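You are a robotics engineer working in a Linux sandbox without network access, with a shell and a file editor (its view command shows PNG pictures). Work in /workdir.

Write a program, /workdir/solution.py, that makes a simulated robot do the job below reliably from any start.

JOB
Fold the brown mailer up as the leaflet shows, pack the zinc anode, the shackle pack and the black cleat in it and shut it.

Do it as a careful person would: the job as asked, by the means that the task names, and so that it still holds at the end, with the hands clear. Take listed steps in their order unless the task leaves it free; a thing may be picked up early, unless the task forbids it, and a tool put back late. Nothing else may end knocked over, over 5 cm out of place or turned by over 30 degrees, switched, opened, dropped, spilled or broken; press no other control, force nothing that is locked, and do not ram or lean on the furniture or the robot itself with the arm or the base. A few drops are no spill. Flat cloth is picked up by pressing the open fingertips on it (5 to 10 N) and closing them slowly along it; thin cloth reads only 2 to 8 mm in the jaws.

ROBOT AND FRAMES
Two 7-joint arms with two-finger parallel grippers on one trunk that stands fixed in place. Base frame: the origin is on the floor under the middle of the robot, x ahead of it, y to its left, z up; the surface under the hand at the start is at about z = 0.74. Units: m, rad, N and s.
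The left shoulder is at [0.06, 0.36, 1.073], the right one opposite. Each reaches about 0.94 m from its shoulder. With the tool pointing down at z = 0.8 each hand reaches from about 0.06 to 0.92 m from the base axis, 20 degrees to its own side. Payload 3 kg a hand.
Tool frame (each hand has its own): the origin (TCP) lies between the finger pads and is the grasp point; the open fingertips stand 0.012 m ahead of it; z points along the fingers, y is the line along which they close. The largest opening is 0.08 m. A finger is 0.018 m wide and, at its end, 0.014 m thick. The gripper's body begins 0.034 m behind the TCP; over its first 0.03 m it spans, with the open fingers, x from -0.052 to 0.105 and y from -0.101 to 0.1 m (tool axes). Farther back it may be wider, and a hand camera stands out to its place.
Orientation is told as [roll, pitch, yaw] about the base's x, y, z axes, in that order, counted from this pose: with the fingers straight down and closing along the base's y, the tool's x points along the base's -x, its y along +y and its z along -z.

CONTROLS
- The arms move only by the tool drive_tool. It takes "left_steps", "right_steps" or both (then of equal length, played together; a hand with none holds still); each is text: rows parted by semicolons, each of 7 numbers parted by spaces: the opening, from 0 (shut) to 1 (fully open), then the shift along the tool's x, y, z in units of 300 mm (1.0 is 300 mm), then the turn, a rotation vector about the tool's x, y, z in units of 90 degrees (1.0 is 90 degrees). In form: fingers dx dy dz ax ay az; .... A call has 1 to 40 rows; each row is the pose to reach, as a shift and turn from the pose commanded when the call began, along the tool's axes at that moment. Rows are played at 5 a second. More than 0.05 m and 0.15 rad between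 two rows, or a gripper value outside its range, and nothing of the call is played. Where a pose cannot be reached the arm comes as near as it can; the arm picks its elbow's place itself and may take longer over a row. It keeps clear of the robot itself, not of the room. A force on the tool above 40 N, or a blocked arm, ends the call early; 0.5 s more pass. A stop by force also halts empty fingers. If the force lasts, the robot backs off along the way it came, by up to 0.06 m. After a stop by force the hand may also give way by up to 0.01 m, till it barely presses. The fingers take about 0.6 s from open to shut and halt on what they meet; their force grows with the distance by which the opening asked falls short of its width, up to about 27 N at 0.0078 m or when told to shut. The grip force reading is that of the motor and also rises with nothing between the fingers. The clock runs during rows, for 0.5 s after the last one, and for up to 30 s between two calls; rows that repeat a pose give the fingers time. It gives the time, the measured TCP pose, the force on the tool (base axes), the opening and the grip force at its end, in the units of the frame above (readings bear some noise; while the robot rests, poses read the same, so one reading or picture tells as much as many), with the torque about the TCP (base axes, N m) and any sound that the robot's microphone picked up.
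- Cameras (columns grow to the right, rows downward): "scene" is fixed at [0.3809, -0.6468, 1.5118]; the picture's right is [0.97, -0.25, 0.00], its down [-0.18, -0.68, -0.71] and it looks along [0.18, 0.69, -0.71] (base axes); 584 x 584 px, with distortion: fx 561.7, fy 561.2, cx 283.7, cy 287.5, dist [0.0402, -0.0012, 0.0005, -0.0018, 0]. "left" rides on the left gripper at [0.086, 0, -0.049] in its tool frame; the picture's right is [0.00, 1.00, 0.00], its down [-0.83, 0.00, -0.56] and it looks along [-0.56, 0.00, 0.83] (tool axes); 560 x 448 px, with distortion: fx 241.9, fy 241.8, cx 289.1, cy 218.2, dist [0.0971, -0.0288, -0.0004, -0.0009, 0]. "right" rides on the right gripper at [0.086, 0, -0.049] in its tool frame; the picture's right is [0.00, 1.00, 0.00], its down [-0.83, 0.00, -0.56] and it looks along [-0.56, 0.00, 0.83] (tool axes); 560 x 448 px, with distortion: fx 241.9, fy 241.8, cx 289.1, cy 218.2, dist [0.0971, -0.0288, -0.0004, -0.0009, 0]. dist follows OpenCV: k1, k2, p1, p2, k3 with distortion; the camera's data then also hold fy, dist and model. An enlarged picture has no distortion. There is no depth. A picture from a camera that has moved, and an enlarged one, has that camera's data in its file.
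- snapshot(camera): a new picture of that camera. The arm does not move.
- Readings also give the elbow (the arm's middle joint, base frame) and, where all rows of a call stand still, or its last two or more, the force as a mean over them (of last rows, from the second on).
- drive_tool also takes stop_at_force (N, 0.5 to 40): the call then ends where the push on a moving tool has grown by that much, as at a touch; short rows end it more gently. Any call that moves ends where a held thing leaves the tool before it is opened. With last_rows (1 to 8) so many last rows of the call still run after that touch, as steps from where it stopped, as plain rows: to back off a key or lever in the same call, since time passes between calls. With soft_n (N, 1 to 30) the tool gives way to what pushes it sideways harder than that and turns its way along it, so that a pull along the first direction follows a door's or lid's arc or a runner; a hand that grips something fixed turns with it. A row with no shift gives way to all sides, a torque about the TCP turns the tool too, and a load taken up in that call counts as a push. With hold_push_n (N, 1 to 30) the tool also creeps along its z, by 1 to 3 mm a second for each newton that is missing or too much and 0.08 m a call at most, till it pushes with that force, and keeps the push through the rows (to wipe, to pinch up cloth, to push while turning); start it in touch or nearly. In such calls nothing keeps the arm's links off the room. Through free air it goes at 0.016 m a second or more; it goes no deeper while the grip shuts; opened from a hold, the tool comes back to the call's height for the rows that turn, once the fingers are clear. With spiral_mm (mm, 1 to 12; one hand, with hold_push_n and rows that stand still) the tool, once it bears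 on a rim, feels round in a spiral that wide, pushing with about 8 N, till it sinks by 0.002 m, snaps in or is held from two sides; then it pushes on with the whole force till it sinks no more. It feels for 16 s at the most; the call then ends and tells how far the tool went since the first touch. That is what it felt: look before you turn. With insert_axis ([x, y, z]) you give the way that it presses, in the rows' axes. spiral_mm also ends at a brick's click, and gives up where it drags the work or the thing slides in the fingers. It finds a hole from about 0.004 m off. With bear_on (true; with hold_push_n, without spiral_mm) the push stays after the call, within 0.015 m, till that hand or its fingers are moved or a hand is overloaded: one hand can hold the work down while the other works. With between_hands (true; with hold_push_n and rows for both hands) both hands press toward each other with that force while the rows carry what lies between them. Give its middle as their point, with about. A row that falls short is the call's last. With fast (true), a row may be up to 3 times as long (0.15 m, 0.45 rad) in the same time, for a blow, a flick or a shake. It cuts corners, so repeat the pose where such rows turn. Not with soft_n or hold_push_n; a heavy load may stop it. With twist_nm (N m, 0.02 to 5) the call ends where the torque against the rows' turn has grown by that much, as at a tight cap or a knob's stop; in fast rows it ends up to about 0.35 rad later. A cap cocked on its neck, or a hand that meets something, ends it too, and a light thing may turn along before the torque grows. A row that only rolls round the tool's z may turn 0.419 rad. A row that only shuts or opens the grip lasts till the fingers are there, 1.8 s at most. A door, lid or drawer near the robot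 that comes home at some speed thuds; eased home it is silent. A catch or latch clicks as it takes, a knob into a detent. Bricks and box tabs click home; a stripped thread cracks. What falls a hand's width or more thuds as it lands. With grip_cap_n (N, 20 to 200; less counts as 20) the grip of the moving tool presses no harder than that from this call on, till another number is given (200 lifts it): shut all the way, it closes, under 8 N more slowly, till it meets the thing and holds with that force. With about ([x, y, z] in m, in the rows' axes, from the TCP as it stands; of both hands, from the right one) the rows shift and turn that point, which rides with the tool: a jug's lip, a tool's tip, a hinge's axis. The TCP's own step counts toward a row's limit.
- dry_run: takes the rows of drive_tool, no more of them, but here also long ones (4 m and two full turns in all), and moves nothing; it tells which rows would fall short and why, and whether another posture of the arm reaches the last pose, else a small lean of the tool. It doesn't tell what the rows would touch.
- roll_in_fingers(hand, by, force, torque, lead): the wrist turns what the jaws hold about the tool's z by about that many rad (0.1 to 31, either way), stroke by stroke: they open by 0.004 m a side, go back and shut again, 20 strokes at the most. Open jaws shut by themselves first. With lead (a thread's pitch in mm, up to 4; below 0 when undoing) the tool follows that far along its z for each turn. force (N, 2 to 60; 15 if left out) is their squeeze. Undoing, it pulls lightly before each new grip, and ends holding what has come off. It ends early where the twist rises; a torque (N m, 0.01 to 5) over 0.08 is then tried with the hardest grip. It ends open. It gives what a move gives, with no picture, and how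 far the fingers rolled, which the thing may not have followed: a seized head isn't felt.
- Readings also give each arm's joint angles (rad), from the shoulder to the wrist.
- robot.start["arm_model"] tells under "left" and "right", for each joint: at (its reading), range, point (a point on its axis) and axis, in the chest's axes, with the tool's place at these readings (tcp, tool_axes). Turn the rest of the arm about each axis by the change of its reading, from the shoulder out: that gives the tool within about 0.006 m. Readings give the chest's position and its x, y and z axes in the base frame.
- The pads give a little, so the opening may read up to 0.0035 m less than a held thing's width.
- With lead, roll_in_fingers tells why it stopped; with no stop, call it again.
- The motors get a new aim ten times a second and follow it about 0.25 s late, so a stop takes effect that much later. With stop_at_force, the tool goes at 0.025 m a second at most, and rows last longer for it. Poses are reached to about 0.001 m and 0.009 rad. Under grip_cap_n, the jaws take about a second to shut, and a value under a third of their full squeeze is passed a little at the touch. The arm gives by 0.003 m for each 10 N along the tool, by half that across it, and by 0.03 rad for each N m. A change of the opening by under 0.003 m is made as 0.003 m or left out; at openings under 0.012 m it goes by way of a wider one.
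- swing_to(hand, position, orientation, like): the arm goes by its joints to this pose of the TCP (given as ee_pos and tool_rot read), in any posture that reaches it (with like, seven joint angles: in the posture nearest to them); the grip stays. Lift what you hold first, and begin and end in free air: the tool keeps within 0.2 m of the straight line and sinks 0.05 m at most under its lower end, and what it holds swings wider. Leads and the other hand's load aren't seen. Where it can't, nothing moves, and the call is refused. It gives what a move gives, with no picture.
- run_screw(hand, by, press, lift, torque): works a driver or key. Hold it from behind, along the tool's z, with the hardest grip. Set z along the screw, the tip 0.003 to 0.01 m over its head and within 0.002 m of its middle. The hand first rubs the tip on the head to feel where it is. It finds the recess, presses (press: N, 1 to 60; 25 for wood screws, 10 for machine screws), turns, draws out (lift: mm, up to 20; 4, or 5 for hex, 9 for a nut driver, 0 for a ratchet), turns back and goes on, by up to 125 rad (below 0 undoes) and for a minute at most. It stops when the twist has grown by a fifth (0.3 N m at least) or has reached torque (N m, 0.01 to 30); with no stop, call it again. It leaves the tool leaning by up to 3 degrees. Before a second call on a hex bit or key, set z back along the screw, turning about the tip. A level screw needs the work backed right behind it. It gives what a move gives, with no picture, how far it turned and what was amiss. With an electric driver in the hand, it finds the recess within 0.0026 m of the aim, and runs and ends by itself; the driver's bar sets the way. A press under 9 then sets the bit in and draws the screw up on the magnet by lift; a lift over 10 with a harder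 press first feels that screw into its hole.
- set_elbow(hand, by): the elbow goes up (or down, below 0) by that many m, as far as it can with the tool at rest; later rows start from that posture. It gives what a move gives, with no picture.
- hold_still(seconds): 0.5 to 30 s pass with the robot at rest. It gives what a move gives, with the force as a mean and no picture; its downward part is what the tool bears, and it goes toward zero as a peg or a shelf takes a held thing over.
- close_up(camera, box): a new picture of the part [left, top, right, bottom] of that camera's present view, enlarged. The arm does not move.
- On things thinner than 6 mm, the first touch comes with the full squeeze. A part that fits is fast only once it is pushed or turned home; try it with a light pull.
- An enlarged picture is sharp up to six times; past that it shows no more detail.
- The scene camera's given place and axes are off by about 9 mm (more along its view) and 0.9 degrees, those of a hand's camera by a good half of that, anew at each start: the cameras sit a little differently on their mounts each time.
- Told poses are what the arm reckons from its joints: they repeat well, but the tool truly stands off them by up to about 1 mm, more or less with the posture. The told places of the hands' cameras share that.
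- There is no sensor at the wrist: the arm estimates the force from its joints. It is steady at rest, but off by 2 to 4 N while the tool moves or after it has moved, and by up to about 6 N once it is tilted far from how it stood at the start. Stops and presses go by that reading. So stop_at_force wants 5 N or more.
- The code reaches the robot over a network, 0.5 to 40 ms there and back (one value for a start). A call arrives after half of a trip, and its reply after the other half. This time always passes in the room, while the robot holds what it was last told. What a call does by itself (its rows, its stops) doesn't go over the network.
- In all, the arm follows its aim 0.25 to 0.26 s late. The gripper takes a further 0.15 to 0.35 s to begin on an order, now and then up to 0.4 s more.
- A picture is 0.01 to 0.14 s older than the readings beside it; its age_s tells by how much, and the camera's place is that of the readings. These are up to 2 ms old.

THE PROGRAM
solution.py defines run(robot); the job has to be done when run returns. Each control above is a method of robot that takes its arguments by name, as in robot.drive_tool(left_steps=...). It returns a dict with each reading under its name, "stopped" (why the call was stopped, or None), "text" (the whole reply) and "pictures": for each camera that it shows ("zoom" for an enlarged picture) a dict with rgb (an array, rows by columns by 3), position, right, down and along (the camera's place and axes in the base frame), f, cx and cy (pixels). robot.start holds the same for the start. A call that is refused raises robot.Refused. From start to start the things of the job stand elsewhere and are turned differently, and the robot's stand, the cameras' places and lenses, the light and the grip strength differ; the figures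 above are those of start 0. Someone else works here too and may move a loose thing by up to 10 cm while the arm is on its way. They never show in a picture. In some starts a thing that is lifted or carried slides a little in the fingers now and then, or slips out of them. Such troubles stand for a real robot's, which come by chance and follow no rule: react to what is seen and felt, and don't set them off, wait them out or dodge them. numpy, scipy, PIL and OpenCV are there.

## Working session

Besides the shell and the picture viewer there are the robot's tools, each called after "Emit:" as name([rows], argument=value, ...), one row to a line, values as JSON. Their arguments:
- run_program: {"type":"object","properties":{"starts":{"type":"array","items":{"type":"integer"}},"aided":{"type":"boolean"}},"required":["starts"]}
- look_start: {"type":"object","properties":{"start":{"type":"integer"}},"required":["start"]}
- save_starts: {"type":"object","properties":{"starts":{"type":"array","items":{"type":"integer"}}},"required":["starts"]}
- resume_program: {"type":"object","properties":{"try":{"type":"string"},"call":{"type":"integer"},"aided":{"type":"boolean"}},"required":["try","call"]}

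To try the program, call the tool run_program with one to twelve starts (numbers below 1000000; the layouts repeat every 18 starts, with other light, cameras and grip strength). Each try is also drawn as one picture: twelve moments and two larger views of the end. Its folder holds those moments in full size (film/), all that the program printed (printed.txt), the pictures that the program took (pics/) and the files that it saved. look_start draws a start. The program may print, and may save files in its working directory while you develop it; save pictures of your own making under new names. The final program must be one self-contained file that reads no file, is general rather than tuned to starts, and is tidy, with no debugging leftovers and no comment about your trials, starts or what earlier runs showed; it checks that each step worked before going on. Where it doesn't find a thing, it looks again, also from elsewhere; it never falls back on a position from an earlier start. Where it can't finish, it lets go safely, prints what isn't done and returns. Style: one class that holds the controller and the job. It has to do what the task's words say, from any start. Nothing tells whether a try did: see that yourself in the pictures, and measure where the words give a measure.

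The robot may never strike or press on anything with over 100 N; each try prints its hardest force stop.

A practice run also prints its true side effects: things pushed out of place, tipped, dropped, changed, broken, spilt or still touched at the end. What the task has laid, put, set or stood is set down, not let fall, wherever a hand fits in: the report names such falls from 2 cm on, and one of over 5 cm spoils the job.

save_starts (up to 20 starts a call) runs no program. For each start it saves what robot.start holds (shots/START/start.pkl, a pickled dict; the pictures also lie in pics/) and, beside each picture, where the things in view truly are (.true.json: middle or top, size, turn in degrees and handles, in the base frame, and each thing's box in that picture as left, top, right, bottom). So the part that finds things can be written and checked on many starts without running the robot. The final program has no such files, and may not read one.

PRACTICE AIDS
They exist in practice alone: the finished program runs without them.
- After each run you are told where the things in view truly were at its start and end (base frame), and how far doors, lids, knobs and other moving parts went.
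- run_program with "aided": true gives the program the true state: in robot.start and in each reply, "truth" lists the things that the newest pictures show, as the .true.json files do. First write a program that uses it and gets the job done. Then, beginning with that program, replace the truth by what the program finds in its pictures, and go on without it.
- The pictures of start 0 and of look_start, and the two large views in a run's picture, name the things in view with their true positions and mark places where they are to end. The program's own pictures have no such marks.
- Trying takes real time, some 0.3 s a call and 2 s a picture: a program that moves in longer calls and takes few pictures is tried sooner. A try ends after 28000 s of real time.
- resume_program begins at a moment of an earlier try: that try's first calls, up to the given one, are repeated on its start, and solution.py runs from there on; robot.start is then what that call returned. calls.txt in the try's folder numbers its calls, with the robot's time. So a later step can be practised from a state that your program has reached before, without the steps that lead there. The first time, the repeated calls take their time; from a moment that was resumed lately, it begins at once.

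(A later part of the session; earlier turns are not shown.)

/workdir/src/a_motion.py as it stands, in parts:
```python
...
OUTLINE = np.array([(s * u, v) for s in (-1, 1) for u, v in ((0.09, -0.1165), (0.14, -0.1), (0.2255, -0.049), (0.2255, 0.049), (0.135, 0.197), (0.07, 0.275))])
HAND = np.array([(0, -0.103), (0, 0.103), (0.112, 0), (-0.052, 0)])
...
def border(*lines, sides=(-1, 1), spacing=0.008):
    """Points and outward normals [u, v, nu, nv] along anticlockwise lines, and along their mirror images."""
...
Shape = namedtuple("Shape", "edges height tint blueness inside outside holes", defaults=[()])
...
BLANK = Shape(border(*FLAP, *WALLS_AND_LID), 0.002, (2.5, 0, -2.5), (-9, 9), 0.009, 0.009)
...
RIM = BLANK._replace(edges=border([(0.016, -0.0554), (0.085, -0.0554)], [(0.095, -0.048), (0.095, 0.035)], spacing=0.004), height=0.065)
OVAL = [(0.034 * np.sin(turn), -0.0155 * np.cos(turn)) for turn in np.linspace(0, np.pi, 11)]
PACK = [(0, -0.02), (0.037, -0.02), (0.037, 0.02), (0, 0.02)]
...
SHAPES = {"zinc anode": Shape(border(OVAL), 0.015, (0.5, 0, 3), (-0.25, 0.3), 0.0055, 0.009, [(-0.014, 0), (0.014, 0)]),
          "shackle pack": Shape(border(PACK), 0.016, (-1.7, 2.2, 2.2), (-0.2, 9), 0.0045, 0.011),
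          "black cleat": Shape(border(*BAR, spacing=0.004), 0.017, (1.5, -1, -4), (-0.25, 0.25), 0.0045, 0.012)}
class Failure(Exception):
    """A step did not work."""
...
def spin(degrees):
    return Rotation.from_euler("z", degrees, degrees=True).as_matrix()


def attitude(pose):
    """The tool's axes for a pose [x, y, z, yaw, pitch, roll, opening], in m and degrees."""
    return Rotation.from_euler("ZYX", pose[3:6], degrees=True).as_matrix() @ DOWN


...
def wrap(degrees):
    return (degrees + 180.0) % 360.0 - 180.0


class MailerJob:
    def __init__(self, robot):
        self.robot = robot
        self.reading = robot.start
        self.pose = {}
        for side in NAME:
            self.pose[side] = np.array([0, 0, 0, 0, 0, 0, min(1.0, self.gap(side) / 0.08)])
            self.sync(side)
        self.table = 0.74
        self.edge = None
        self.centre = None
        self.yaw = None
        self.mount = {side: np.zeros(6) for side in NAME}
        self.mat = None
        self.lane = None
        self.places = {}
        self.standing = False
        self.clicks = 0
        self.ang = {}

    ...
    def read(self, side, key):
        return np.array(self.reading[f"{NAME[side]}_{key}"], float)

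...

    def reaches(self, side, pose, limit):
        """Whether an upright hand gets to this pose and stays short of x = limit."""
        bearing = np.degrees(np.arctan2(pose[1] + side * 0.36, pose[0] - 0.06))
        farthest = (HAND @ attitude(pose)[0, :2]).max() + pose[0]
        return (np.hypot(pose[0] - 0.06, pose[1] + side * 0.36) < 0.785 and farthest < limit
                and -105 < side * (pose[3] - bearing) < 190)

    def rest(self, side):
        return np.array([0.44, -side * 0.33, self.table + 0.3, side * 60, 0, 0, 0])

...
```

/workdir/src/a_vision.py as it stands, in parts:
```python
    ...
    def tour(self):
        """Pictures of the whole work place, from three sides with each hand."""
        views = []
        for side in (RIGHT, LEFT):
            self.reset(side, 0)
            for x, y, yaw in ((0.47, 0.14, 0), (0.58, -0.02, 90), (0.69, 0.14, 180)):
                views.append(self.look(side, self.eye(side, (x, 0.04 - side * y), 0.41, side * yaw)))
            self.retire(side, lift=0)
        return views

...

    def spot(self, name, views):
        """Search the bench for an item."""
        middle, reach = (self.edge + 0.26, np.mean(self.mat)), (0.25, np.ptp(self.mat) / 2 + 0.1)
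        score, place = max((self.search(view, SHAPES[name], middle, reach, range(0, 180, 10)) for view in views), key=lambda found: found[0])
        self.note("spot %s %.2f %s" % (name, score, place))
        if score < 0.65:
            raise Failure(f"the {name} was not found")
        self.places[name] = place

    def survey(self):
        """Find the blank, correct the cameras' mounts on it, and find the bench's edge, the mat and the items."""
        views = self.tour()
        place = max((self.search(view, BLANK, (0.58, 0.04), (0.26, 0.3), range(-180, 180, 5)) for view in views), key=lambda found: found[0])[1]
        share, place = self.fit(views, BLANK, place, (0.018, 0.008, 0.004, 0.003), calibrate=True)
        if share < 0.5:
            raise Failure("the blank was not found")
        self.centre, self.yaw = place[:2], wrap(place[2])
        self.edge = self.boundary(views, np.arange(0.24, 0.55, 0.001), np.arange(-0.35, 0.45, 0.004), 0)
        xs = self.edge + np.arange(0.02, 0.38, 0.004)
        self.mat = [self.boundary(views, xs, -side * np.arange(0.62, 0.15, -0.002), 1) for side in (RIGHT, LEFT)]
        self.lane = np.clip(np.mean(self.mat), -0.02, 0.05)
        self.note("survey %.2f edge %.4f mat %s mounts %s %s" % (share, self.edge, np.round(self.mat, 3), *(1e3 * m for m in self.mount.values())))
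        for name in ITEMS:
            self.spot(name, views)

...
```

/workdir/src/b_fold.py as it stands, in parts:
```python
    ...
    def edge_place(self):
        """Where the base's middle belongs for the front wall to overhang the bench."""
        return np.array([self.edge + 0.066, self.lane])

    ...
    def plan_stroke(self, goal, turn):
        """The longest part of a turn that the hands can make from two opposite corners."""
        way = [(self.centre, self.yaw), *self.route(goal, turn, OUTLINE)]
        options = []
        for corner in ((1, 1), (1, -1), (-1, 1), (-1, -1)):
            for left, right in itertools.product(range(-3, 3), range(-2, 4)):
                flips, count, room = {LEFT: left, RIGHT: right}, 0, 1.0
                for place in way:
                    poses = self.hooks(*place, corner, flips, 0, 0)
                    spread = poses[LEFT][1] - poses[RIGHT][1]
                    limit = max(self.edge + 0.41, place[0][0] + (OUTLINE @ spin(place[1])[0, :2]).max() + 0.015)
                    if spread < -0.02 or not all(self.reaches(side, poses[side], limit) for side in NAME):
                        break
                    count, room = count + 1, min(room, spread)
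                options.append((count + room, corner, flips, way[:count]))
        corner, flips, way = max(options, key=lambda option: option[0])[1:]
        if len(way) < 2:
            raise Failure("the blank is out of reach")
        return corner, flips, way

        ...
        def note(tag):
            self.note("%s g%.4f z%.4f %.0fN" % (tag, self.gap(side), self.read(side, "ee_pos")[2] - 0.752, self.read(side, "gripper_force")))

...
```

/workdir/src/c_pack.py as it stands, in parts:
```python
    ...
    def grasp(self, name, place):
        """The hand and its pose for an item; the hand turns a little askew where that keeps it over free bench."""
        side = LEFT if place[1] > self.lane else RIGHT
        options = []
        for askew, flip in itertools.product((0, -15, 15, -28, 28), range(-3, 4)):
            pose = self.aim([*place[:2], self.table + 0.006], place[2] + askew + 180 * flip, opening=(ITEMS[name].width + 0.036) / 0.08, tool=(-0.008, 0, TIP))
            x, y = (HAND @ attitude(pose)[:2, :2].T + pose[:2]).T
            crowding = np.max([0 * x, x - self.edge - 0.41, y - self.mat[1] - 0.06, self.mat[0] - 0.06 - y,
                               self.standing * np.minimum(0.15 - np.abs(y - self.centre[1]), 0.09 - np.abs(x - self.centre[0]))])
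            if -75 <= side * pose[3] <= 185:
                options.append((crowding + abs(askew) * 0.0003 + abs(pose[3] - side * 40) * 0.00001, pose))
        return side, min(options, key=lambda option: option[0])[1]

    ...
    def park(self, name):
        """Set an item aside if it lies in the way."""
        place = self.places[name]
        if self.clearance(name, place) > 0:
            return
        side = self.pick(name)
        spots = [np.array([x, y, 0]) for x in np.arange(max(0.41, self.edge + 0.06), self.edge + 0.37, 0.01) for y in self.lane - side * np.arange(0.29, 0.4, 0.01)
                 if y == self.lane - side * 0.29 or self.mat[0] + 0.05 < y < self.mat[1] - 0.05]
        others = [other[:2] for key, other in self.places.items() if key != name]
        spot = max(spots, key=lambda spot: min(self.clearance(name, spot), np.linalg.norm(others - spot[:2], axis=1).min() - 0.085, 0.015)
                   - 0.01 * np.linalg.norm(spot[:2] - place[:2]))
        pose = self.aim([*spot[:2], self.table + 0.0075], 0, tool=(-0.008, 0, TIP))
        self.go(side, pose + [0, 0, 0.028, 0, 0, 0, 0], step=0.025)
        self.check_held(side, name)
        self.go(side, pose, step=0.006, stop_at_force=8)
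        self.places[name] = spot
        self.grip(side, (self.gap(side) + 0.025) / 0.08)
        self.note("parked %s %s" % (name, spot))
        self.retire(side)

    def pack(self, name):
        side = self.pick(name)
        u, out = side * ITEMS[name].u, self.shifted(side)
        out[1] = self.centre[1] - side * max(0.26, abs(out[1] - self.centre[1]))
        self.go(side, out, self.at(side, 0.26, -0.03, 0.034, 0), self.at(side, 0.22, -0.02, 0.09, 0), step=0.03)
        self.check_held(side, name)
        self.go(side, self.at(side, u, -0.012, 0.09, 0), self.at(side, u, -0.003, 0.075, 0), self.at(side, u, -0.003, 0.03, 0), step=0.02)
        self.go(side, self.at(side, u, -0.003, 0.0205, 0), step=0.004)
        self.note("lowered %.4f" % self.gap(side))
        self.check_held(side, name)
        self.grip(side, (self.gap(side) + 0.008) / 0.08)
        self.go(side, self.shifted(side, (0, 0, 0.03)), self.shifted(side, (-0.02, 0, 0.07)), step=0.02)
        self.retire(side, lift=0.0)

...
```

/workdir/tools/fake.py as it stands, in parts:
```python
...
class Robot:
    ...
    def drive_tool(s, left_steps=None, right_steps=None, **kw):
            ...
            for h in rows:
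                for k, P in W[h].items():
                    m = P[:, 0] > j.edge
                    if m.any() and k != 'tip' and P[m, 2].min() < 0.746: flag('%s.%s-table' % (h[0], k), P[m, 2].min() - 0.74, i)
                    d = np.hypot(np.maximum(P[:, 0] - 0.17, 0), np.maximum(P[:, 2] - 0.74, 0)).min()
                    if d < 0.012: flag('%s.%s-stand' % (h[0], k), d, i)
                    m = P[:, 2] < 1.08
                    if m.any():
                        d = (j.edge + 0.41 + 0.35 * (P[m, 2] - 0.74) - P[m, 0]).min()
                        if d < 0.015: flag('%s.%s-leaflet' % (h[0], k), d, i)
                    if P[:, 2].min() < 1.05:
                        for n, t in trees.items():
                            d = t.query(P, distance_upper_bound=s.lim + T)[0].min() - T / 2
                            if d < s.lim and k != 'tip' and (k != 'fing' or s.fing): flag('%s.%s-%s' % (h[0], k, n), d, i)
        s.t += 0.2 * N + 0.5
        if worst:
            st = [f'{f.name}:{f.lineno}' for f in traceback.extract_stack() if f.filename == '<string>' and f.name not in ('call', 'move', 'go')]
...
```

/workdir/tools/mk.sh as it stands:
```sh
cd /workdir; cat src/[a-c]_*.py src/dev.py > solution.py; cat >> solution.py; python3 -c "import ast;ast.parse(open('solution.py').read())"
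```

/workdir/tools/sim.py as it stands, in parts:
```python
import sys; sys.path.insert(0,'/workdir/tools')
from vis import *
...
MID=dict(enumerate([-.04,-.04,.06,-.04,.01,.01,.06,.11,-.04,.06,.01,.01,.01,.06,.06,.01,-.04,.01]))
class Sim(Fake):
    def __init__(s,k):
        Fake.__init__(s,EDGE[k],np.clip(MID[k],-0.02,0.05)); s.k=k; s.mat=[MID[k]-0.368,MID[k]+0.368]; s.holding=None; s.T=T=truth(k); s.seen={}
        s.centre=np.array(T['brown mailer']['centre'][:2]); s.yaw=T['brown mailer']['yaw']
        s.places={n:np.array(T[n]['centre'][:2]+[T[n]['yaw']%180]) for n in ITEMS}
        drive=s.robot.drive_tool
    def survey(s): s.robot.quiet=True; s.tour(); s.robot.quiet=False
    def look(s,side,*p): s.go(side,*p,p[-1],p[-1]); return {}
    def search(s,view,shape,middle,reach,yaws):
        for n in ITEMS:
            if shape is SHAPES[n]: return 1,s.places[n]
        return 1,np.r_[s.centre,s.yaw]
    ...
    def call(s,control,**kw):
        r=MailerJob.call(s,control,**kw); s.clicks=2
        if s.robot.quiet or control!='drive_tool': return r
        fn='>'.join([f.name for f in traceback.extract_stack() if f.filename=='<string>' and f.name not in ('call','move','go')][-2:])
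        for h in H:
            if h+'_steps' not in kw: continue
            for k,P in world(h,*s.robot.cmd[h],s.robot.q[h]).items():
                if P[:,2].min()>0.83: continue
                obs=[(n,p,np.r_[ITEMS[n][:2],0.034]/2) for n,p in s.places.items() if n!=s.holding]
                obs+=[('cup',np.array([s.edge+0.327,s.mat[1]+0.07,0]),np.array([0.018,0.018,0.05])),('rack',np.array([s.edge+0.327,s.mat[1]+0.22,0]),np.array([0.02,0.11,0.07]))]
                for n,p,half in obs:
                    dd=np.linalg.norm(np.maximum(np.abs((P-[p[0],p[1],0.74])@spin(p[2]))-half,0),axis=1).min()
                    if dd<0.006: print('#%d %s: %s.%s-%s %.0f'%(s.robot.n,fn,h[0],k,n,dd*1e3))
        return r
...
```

```bash
cd /workdir; python3 - <<'EOF'
p='src/a_motion.py'; s=open(p).read()
old=s[s.index("    def reaches("):s.index("    def rest(")]
new='''    def overreach(self, pose):
        """How far an upright hand sticks out over the leaflet's foot."""
        x, y = (HAND @ attitude(pose)[:2, :2].T + pose[:2] - self.leaflet[:2]).T
        return np.max(x + np.tan(np.radians(self.leaflet[2])) * np.clip(y, -0.21, 0.21))

    def reaches(self, side, pose):
        """Whether an upright hand gets to this pose and keeps off the leaflet."""
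        bearing = np.degrees(np.arctan2(pose[1] + side * 0.36, pose[0] - 0.06))
        return (0.3 < np.hypot(pose[0] - 0.06, pose[1] + side * 0.36) < 0.785 and self.overreach(pose) < 0
                and -105 < side * (pose[3] - bearing) < 190)

'''
s=s.replace(old,new)
s=s.replace("        self.mat = None\n","        self.mat = None\n        self.leaflet = None\n")
s=s.replace("OVAL = [","LEAFLET = Shape(border([(0, 0.205), (0, -0.205)], sides=[1]), 0, (2, 0, 0), (-0.3, 0.3), 0.005, 0.012)\nOVAL = [")
open(p,'w').write(s)
p='src/b_fold.py'; s=open(p).read()
s=s.replace("                    limit = max(self.edge + 0.41, place[0][0] + (OUTLINE @ spin(place[1])[0, :2]).max() + 0.015)\n","")
s=s.replace("self.reaches(side, poses[side], limit)","self.reaches(side, poses[side])")
open(p,'w').write(s)
p='src/c_pack.py'; s=open(p).read()
s=s.replace("np.max([0 * x, x - self.edge - 0.41, y","np.max([0 * x, 0 * x + 3 * (self.overreach(pose) + 0.005), y")
s=s.replace("self.table + 0.006]","self.table + 0.007]").replace("self.table + 0.0075]","self.table + 0.008]").replace("-0.003, 0.0205, 0)","-0.003, 0.021, 0)")
open(p,'w').write(s)
p='src/a_vision.py'; s=open(p).read()
s=s.replace("(0.69, 0.14, 180)","(0.71, 0.14, 180)")
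old=s[s.index("    def spot("):s.index("        self.note(\"spot")]
new='''    def best(self, views, *search):
        return max((self.search(view, *search) for view in views), key=lambda found: found[0])

    def spot(self, name, views):
        """Search the bench for an item."""
        score, place = self.best(views, SHAPES[name], (self.edge + 0.26, np.mean(self.mat)), (0.25, np.ptp(self.mat) / 2 + 0.1), range(0, 180, 10))
'''
s=s.replace(old,new)
s=s.replace("max((self.search(view, BLANK, (0.58, 0.04), (0.26, 0.3), range(-180, 180, 5)) for view in views), key=lambda found: found[0])[1]","self.best(views, BLANK, (0.58, 0.04), (0.26, 0.3), range(-180, 180, 5))[1]")
s=s.replace('''        self.note("survey''','''        score, self.leaflet = self.best(views, LEAFLET, (self.edge + 0.48, np.mean(self.mat)), (0.09, 0.2), range(-20, 21, 2))
        if score < 0.5:
            raise Failure("the leaflet was not found")
        self.note("survey''')
open(p,'w').write(s)
p='tools/fake.py'; s=open(p).read()
s=s.replace("d = (j.edge + 0.41 + 0.35 * (P[m, 2] - 0.74) - P[m, 0]).min()","L = j.leaflet if j.leaflet is not None else [j.edge + 0.41, 0, 0]\n                        d = (L[0] - np.tan(np.radians(L[2])) * np.clip(P[m, 1] - L[1], -0.21, 0.21) + 0.35 * (P[m, 2] - 0.74) - P[m, 0]).min()")
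open(p,'w').write(s)
p='tools/sim.py'; s=open(p).read()
s=s.replace("        drive=s.robot.drive_tool\n","        s.leaflet=np.array(LEAF[k])+[s.edge,MID[k],0]\n")
s=s.replace("class Sim","LEAF=[(.493,.046,-2),(.496,.042,4),(.47,.02,8),(.506,.023,-2),(.499,-.107,-4),(.448,-.104,2),(.448,-.101,10),(.474,.101,-6),(.451,-.042,12),(.483,.058,-6),(.506,.062,0),(.474,-.085,6),(.496,-.013,4),(.483,.007,0),(.49,-.068,-8),(.493,-.013,2),(.48,0,0),(.48,0,0)]\nclass Sim")
s=s.replace("np.array([0.02,0.11,0.07])","np.array([0.01,0.1,0.06])").replace("if dd<0.006","if dd<(0.003 if n=='cup' else 0.006)")
open(p,'w').write(s)
EOF
(python3 tools/sim.py pack 0 1 2 3 4 5 6 7 8 > /tmp/s1 2>&1 &  python3 tools/sim.py pack 9 10 11 12 13 14 15 16 17 > /tmp/s2 2>&1; wait); cat /tmp/s1 /tmp/s2 | grep -v "parked\|block-stand 11" | cut -c1-170
```

```text
===== 0
t 331
===== 1
t 340
===== 2
t 307
===== 3
#14 park>pick (6 rows): r.own 235@2
#15 park>pick (4 rows): r.own 254@0
#17 park>pick (3 rows): r.own 249@2
#18 park (6 rows): r.own 252@0
#37 fold_walls>square_up (3 rows): r.own 254@2
#38 square_up>retire (10 rows): r.j4 40@0, r.own 225@0
#43 fold_walls>raise_front_wall (7 rows): r.block-stand 6@6
#48 fold_walls>raise_front_wall (10 rows): r.block-stand 10@0
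#83 fold_walls>raise_back_wall (7 rows): r.block-stand 5@4
t 322
===== 4
t 318
===== 5
#5 park>pick (4 rows): l.body-leaflet 13@3
#6 pick>grip (1 rows): l.body-leaflet 13@0
t 357
===== 6
#13 pick>find (13 rows): l.body-leaflet 3@10
#14 park>pick (14 rows): l.body-leaflet -4@13, l.block-leaflet 4@13, l.tip-leaflet 13@13
#15 park>pick (4 rows): l.body-leaflet -11@3, l.block-leaflet -3@3, l.tip-leaflet 6@3, l.fing-leaflet 12@3
#16 pick>grip (1 rows): l.body-leaflet -11@0, l.block-leaflet -3@0
#17 park>pick (3 rows): l.body-leaflet -7@0, l.block-leaflet 1@0
#28 square_up>retire (11 rows): l.own 243@1
t 315
===== 7
t 302
===== 8
t 320
===== 9
#37 square_up>retire (11 rows): l.own 241@1
t 329
===== 10
t 321
===== 11
t 319
===== 12
t 323
===== 13
t 348
===== 14
t 317
===== 15
t 291
===== 16
t 352
===== 17
t 338
```

```bash
cd /workdir; python3 - <<'EOF'
p='src/a_motion.py'; s=open(p).read()
s=s.replace("return np.max(x + np.tan(np.radians(self.leaflet[2])) * np.clip(y, -0.21, 0.21))","return np.max(x + np.tan(np.radians(self.leaflet[2])) * y, where=np.abs(y) < 0.27, initial=-1)")
open(p,'w').write(s)
EOF
python3 - <<'EOF'
import sys; sys.path.insert(0,'/workdir/tools')
from sim import *
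for k in range(18):
    d=Sim(k); o=[]
    for n,p in d.places.items():
        side,pose=d.grasp(n,p); o.append('%4.0f(%3.0f)'%(pose[3],wrap(2*(pose[3]-p[2]))/2))
    c,f,w=d.plan_stroke(d.edge_place(),wrap(-90-d.yaw)); print(k,o,'left %.0f'%wrap(-90-w[-1][1]))
EOF
printf 'def job(d):\n    d.work()\n    d.snap("scene")\n' > /tmp/job.py; bash tools/mk.sh < /tmp/job.py
```

```text
0 ['  11(  0)', '  30(  0)', '-100(  0)'] left 0
route hits shackle pack 2
route hits black cleat 8
1 ['-118(  0)', '  77(  0)', '-107(  0)'] left 72
route hits black cleat -9
2 ['  12(  0)', '  42( 28)', ' -58(  0)'] left 0
route hits zinc anode -90
route hits shackle pack -25
3 ['-118(  0)', ' -45(  0)', '  16(  0)'] left 0
4 [' -14(  0)', '  59(-15)', '  73(-28)'] left 0
route hits zinc anode 1
5 ['  34(-15)', '  72(  0)', ' -46(  0)'] left -19
6 ['  32(  0)', ' -67(-15)', ' -39(  0)'] left 0
7 [' -66(  0)', ' 116(  0)', '  46(  0)'] left 0
route hits black cleat -79
8 [' -30(  0)', '  68(  0)', '-109(  0)'] left 75
route hits shackle pack -66
9 ['  45( 28)', '   6(  0)', ' -46(  0)'] left 15
route hits black cleat -100
10 ['  21(  0)', ' -64( 15)', '-102(  0)'] left 0
11 [' -46(  0)', ' -27(  0)', ' -44(  0)'] left 0
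route hits zinc anode -29
route hits black cleat 4
12 [' -25(  0)', '  99(  0)', '   5(  0)'] left 0
13 [' -45(  0)', ' -40(  0)', '  69(  0)'] left 72
14 [' -10(  0)', '  -7(  0)', '  47( 15)'] left 0
15 [' -69(  0)', ' 120(  0)', '   4(  0)'] left 0
16 [' -20(  0)', '   7(  0)', ' -61(  0)'] left 73
route hits zinc anode -41
17 [' -85(  0)', '  16(  0)', ' -12(  0)'] left 72
```

```bash
cd /workdir; sed -i 's/y - self.mat\[1\] - 0.06, self.mat\[0\] - 0.06 - y/y - self.mat[1] - 0.1, self.mat[0] - 0.1 - y/' src/c_pack.py; bash tools/mk.sh < /tmp/job.py
```

```text
(no output)
```

Emit:
run_program(starts=[39,50,36,44], aided=true)

```text
start 39: the program ran to its end; ended at 591 s after 275 calls; force stops 0; side effects: parcel front is still touched; picture: runs/052_start39/film.png
truly, at the start (base frame, m): brown mailer middle [0.503, -0.053, 0.741], turned -16.0 degrees; zinc anode middle [0.36, 0.155, 0.748], turned -118.0 degrees; brown mailer inside top [0.504, -0.049, 0.743], turned -16.0 degrees; shackle pack middle [0.372, -0.266, 0.748], turned -45.0 degrees; black cleat middle [0.446, 0.288, 0.748], turned 16.0 degrees; brown mailer left lid wing middle [0.45, 0.14, 0.741], turned to 0.0 degrees (shut 90.0, open 0.0); brown mailer lid middle [0.55, 0.11, 0.741], turned to -0.0 degrees (shut 90.0, open 0.0); brown mailer tuck flap middle [0.573, 0.187, 0.741], turned to -0.0 degrees (shut 90.0, open 0.0); brown mailer left back ear middle [0.417, 0.06, 0.741], turned to 0.0 degrees (shut 90.0, open 0.0); brown mailer back wall middle [0.527, 0.029, 0.741], turned to -0.0 degrees (shut 90.0, open 0.0); brown mailer right front ear middle [0.588, -0.166, 0.741], turned to -0.0 degrees (shut 90.0, open 0.0); brown mailer right inner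 wall middle [0.689, -0.108, 0.741], turned to 0.0 degrees (shut 90.0, open 0.0); brown mailer right wall top middle [0.656, -0.098, 0.741], turned to 0.0 degrees (shut 90.0, open 0.0); brown mailer right outer wall middle [0.623, -0.088, 0.741], turned to -0.0 degrees (shut 90.0, open 0.0); brown mailer right lid wing middle [0.651, 0.08, 0.741], turned to 0.0 degrees (shut 90.0, open 0.0); brown mailer left outer wall middle [0.383, -0.018, 0.741], turned to -0.0 degrees (shut 90.0, open 0.0)
truly, at the end (base frame, m): brown mailer middle [0.538, -0.019, 0.744], turned -90.0 degrees; brown mailer inside top [0.542, -0.019, 0.746], turned -90.0 degrees; shackle pack middle [0.41, -0.32, 0.748], turned 0.0 degrees; black cleat middle [0.421, 0.27, 0.748], turned 0.0 degrees; brown mailer right front ear middle [0.509, -0.11, 0.777], turned to 85.7 degrees (shut 90.0, open 0.0); brown mailer left wall top middle [0.538, 0.073, 0.805], turned to 83.5 degrees (shut 90.0, open 0.0); brown mailer left inner wall middle [0.538, 0.068, 0.775], turned to 95.8 degrees (shut 90.0, open 0.0); brown mailer left outer wall middle [0.538, 0.075, 0.773], turned to 89.6 degrees (shut 90.0, open 0.0); brown mailer front wall middle [0.484, -0.019, 0.776], turned to 90.1 degrees (shut 90.0, open 0.0); brown mailer right back ear middle [0.57, -0.112, 0.778], turned to 79.9 degrees (shut 90.0, open 0.0); brown mailer right lid wing middle [0.596, -0.121, 0.863], turned to 0.0 degrees (shut 90.0, open 0.0); brown mailer right outer wall middle [0.539, -0.144, 0.751], turned to 5.9 degrees (shut 90.0, open 0.0); brown mailer left back ear middle [0.569, 0.072, 0.772], turned to 89.5 degrees (shut 90.0, open 0.0); brown mailer right wall top middle [0.539, -0.179, 0.756], turned to -0.3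 degrees (shut 90.0, open 0.0); brown mailer lid middle [0.595, -0.015, 0.86], turned to 0.2 degrees (shut 90.0, open 0.0); brown mailer back wall middle [0.593, -0.018, 0.776], turned to 88.4 degrees (shut 90.0, open 0.0)
truly, parts that move: brown mailer left lid wing turns from 90 (shut) to 0 (open) degrees: 0 at the start, 0 to 0.1 on the way, 0.1 at the end; brown mailer lid turns from 90 (shut) to 0 (open) degrees: -0 at the start, -0.1 to 12.5 on the way, 0.2 at the end; brown mailer tuck flap turns from 90 (shut) to 0 (open) degrees: -0 at the start, -0 to 4 on the way, 1 at the end; brown mailer left back ear turns from 90 (shut) to 0 (open) degrees: 0 at the start, -2.5 to 139.1 on the way, 89.5 at the end; brown mailer back wall turns from 90 (shut) to 0 (open) degrees: -0 at the start, -0 to 136.3 on the way, 88.4 at the end; brown mailer right front ear turns from 90 (shut) to 0 (open) degrees: -0 at the start, -13.8 to 150.8 on the way, 85.7 at the end; brown mailer right inner wall turns from 90 (shut) to 0 (open) degrees: 0 at the start, -0.7 to 7.4 on the way, -0.7 at the end; brown mailer right wall top turns from 90 (shut) to 0 (open) degrees: 0 at the start, -0.3 to 9.3 on the way, -0.3 at the end

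start 50: the program ran to its end; ended at 745 s after 343 calls; force stops 0; side effects: parcel left roll is still touched; picture: runs/052_start50/film.png
truly, at the start (base frame, m): brown mailer middle [0.685, 0.112, 0.741], turned -164.0 degrees; zinc anode middle [0.766, 0.275, 0.748], turned -10.0 degrees; brown mailer inside top [0.686, 0.108, 0.743], turned -164.0 degrees; shackle pack middle [0.531, -0.235, 0.748], turned 173.0 degrees; black cleat middle [0.733, 0.417, 0.748], turned -148.0 degrees; brown mailer right inner wall middle [0.499, 0.058, 0.741], turned to 0.0 degrees (shut 90.0, open 0.0); brown mailer right back ear middle [0.599, 0.0, 0.741], turned to 0.0 degrees (shut 90.0, open 0.0); brown mailer right wall top middle [0.532, 0.068, 0.741], turned to 0.0 degrees (shut 90.0, open 0.0); brown mailer right lid wing middle [0.631, -0.08, 0.741], turned to 0.0 degrees (shut 90.0, open 0.0); brown mailer right outer wall middle [0.565, 0.077, 0.741], turned to -0.0 degrees (shut 90.0, open 0.0); brown mailer right front ear middle [0.553, 0.161, 0.741], turned to -0.0 degrees (shut 90.0, open 0.0); brown mailer back wall middle [0.709, 0.03, 0.741], turned to -0.0 degrees (shut 90.0, open 0.0); brown mailer lid middle [0.732, -0.051, 0.741], turned to -0.0 degrees (shut 90.0, open 0.0); green fin core middle [0.524, 0.559, 0.749], turned -90.0 degrees; wing nut middle [0.615, 0.53, 0.751], turned -90.0 degrees; brown mailer tuck flap middle [0.754, -0.128, 0.741], turned to -0.0 degrees (shut 90.0, open 0.0)
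truly, at the end (base frame, m): brown mailer middle [0.543, 0.047, 0.741], turned -95.0 degrees; black cleat middle [0.51, 0.186, 0.748], turned -105.0 degrees; brown mailer left outer wall middle [0.551, 0.14, 0.773], turned to 89.7 degrees (shut 90.0, open 0.0); brown mailer left inner wall middle [0.55, 0.133, 0.774], turned to 97.2 degrees (shut 90.0, open 0.0); brown mailer left wall top middle [0.551, 0.137, 0.805], turned to 82.1 degrees (shut 90.0, open 0.0); brown mailer front wall middle [0.489, 0.052, 0.773], turned to 90.1 degrees (shut 90.0, open 0.0); brown mailer left lid wing middle [0.609, 0.147, 0.857], turned to -1.5 degrees (shut 90.0, open 0.0); brown mailer back wall middle [0.597, 0.042, 0.773], turned to 89.3 degrees (shut 90.0, open 0.0); brown mailer lid middle [0.599, 0.042, 0.857], turned to -1.2 degrees (shut 90.0, open 0.0); brown mailer right outer wall middle [0.535, -0.046, 0.773], turned to 89.6 degrees (shut 90.0, open 0.0); brown mailer tuck flap middle [0.602, 0.042, 0.937], turned to 0.9 degrees (shut 90.0, open 0.0); brown mailer right lid wing middle [0.59, -0.063, 0.857], turned to -0.1 degrees (shut 90.0, open 0.0); glass cloth middle [0.575, -0.486, 0.757], its own corners [[0.65, -0.436, 0.743], [0.616, -0.556, 0.741], [0.642, -0.596, 0.758], [0.441, -0.426, 0.742]], 33% lying open; wing nut middle [0.615, 0.53, 0.751], turned -90.0 degrees; wing nut middle [0.675, 0.53, 0.751], turned -75.0 degrees; red pouring cup middle [0.755, 0.498, 0.77], turned -90.0 degrees
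truly, parts that move: brown mailer right inner wall turns from 90 (shut) to 0 (open) degrees: 0 at the start, 0 to 110.2 on the way, 97.9 at the end; brown mailer right back ear turns from 90 (shut) to 0 (open) degrees: 0 at the start, -5 to 141.8 on the way, 89.5 at the end; brown mailer right wall top turns from 90 (shut) to 0 (open) degrees: 0 at the start, -0.3 to 98.9 on the way, 81.4 at the end; brown mailer right lid wing turns from 90 (shut) to 0 (open) degrees: 0 at the start, -0.5 to 0.4 on the way, -0.1 at the end; brown mailer right outer wall turns from 90 (shut) to 0 (open) degrees: -0 at the start, -0.8 to 90 on the way, 89.6 at the end; brown mailer right front ear turns from 90 (shut) to 0 (open) degrees: -0 at the start, -11.9 to 148 on the way, 89.5 at the end; brown mailer back wall turns from 90 (shut) to 0 (open) degrees: -0 at the start, -0.1 to 138.1 on the way, 89.3 at the end; brown mailer lid turns from 90 (shut) to 0 (open) degrees: -0 at the start, -1.5 to 12.7 on the way, -1.2 at the end

start 36: the program ran to its end; ended at 607 s after 279 calls; force stops 0; side effects: parcel front is still touched; picture: runs/052_start36/film.png
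truly, at the start (base frame, m): brown mailer middle [0.576, 0.077, 0.741], turned -167.0 degrees; zinc anode middle [0.785, 0.22, 0.748], turned -169.0 degrees; brown mailer inside top [0.577, 0.073, 0.743], turned -167.0 degrees; shackle pack middle [0.643, -0.305, 0.748], turned 30.0 degrees; black cleat middle [0.457, 0.272, 0.748], turned -100.0 degrees; brown mailer right lid wing middle [0.513, -0.112, 0.741], turned to 0.0 degrees (shut 90.0, open 0.0); brown mailer tuck flap middle [0.634, -0.166, 0.741], turned to -0.0 degrees (shut 90.0, open 0.0); brown mailer lid middle [0.615, -0.088, 0.741], turned to -0.0 degrees (shut 90.0, open 0.0); brown mailer front wall middle [0.556, 0.16, 0.741], turned to 0.0 degrees (shut 90.0, open 0.0); brown mailer right back ear middle [0.485, -0.031, 0.741], turned to 0.0 degrees (shut 90.0, open 0.0); wing nut middle [0.565, 0.43, 0.751], turned -90.0 degrees; red pouring cup middle [0.705, 0.398, 0.77], turned -90.0 degrees; brown mailer left front ear middle [0.667, 0.185, 0.741], turned to -0.0 degrees (shut 90.0, open 0.0); wing nut middle [0.625, 0.43, 0.751], turned -75.0 degrees; brown mailer back wall middle [0.596, -0.007, 0.741], turned to -0.0 degrees (shut 90.0, open 0.0); brown mailer right front ear middle [0.446, 0.132, 0.741], turned to -0.0 degrees (shut 90.0, open 0.0)
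truly, at the end (base frame, m): brown mailer middle [0.542, -0.019, 0.742], turned -90.0 degrees; zinc anode middle [0.735, 0.27, 0.748], turned 180.0 degrees; brown mailer inside top [0.546, -0.019, 0.744], turned -90.0 degrees; shackle pack middle [0.647, -0.319, 0.748], turned 0.0 degrees; brown mailer right front ear middle [0.512, -0.11, 0.774], turned to 86.9 degrees (shut 90.0, open 0.0); brown mailer left wall top middle [0.541, 0.072, 0.805], turned to 81.5 degrees (shut 90.0, open 0.0); brown mailer left inner wall middle [0.541, 0.068, 0.775], turned to 97.8 degrees (shut 90.0, open 0.0); brown mailer front wall middle [0.487, -0.019, 0.774], turned to 89.9 degrees (shut 90.0, open 0.0); brown mailer left outer wall middle [0.541, 0.075, 0.773], turned to 89.6 degrees (shut 90.0, open 0.0); brown mailer right back ear middle [0.573, -0.113, 0.774], turned to 79.8 degrees (shut 90.0, open 0.0); brown mailer right lid wing middle [0.599, -0.123, 0.859], turned to -0.0 degrees (shut 90.0, open 0.0); brown mailer right outer wall middle [0.542, -0.142, 0.755], turned to 20.6 degrees (shut 90.0, open 0.0); brown mailer left back ear middle [0.572, 0.071, 0.772], turned to 89.5 degrees (shut 90.0, open 0.0); brown mailer right wall top middle [0.542, -0.174, 0.768], turned to -1.1 degrees (shut 90.0, open 0.0); brown mailer right inner wall middle [0.542, -0.207, 0.779], turned to -0.8 degrees (shut 90.0, open 0.0); brown mailer lid middle [0.599, -0.018, 0.858], turned to 0.2 degrees (shut 90.0, open 0.0)
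truly, parts that move: brown mailer right lid wing turns from 90 (shut) to 0 (open) degrees: 0 at the start, -0.8 to 0.1 on the way, -0 at the end; brown mailer tuck flap turns from 90 (shut) to 0 (open) degrees: -0 at the start, -0.1 to 4.4 on the way, 0.9 at the end; brown mailer lid turns from 90 (shut) to 0 (open) degrees: -0 at the start, -0.3 to 13.2 on the way, 0.2 at the end; brown mailer front wall turns from 90 (shut) to 0 (open) degrees: 0 at the start, -0.1 to 139.9 on the way, 89.9 at the end; brown mailer right back ear turns from 90 (shut) to 0 (open) degrees: 0 at the start, -3.1 to 139.1 on the way, 79.8 at the end; brown mailer left front ear turns from 90 (shut) to 0 (open) degrees: -0 at the start, -10.2 to 148.2 on the way, 89.5 at the end; brown mailer back wall turns from 90 (shut) to 0 (open) degrees: -0 at the start, -0.1 to 136.7 on the way, 88.3 at the end; brown mailer right front ear turns from 90 (shut) to 0 (open) degrees: -0 at the start, -10.2 to 151.8 on the way, 86.9 at the end

start 44: the program ran to its end; ended at 789 s after 366 calls; force stops 0; side effects: none; picture: runs/052_start44/film.png
truly, at the start (base frame, m): brown mailer middle [0.606, -0.002, 0.741], turned 106.0 degrees; zinc anode middle [0.631, 0.295, 0.748], turned -30.0 degrees; brown mailer inside top [0.602, -0.003, 0.743], turned 106.0 degrees; shackle pack middle [0.416, -0.361, 0.748], turned 68.0 degrees; black cleat middle [0.418, 0.168, 0.748], turned -109.0 degrees; brown mailer left back ear middle [0.556, -0.135, 0.741], turned to 0.0 degrees (shut 90.0, open 0.0); brown mailer left wall top middle [0.65, -0.156, 0.741], turned to 0.0 degrees (shut 90.0, open 0.0); brown mailer left outer wall middle [0.64, -0.123, 0.741], turned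 to -0.0 degrees (shut 90.0, open 0.0); brown mailer left lid wing middle [0.472, -0.15, 0.741], turned to 0.0 degrees (shut 90.0, open 0.0); brown mailer left inner wall middle [0.659, -0.189, 0.741], turned to 0.0 degrees (shut 90.0, open 0.0); brown mailer right inner wall middle [0.553, 0.184, 0.741], turned to 0.0 degrees (shut 90.0, open 0.0); brown mailer right wall top middle [0.563, 0.152, 0.741], turned to 0.0 degrees (shut 90.0, open 0.0); brown mailer right outer wall middle [0.572, 0.118, 0.741], turned to -0.0 degrees (shut 90.0, open 0.0); brown mailer back wall middle [0.524, -0.026, 0.741], turned to -0.0 degrees (shut 90.0, open 0.0); brown mailer right front ear middle [0.656, 0.13, 0.741], turned to -0.0 degrees (shut 90.0, open 0.0); brown mailer lid middle [0.443, -0.049, 0.741], turned to -0.0 degrees (shut 90.0, open 0.0)
truly, at the end (base frame, m): brown mailer middle [0.538, -0.02, 0.741], turned -94.0 degrees; zinc anode middle [0.547, -0.011, 0.751], turned -3.0 degrees; brown mailer inside top [0.541, -0.021, 0.743], turned -94.0 degrees; shackle pack middle [0.543, -0.054, 0.751], turned -4.0 degrees; black cleat middle [0.548, 0.022, 0.751], turned -4.0 degrees; wing nut middle [0.515, 0.43, 0.751], turned -90.0 degrees; green fin core middle [0.424, 0.459, 0.749], turned -90.0 degrees; brown mailer right wall top middle [0.531, -0.11, 0.805], turned to 84.7 degrees (shut 90.0, open 0.0); wing nut middle [0.575, 0.43, 0.751], turned -75.0 degrees; red pouring cup middle [0.655, 0.398, 0.77], turned -90.0 degrees; brown mailer right outer wall middle [0.531, -0.114, 0.773], turned to 89.6 degrees (shut 90.0, open 0.0); brass bush middle [0.51, 0.525, 0.749], turned -90.0 degrees; brown mailer right lid wing middle [0.533, -0.101, 0.78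], turned to 92.7 degrees (shut 90.0, open 0.0); white vent tube middle [0.655, 0.452, 0.775], turned -90.0 degrees; brown mailer left wall top middle [0.544, 0.07, 0.805], turned to 81.0 degrees (shut 90.0, open 0.0); brass bush middle [0.565, 0.525, 0.749], turned -90.0 degrees
truly, parts that move: brown mailer left back ear turns from 90 (shut) to 0 (open) degrees: 0 at the start, -2.8 to 140.8 on the way, 89.5 at the end; brown mailer left wall top turns from 90 (shut) to 0 (open) degrees: 0 at the start, 0 to 92.3 on the way, 81 at the end; brown mailer left outer wall turns from 90 (shut) to 0 (open) degrees: -0 at the start, -0 to 90.4 on the way, 89.6 at the end; brown mailer left lid wing turns from 90 (shut) to 0 (open) degrees: 0 at the start, 0 to 162.5 on the way, 94.2 at the end; brown mailer left inner wall turns from 90 (shut) to 0 (open) degrees: 0 at the start, 0 to 109.3 on the way, 98.3 at the end; brown mailer right inner wall turns from 90 (shut) to 0 (open) degrees: 0 at the start, 0 to 109 on the way, 94.6 at the end; brown mailer right wall top turns from 90 (shut) to 0 (open) degrees: 0 at the start, -0.3 to 99.3 on the way, 84.7 at the end; brown mailer right outer wall turns from 90 (shut) to 0 (open) degrees: -0 at the start, -2.2 to 90.4 on the way, 89.6 at the end
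```

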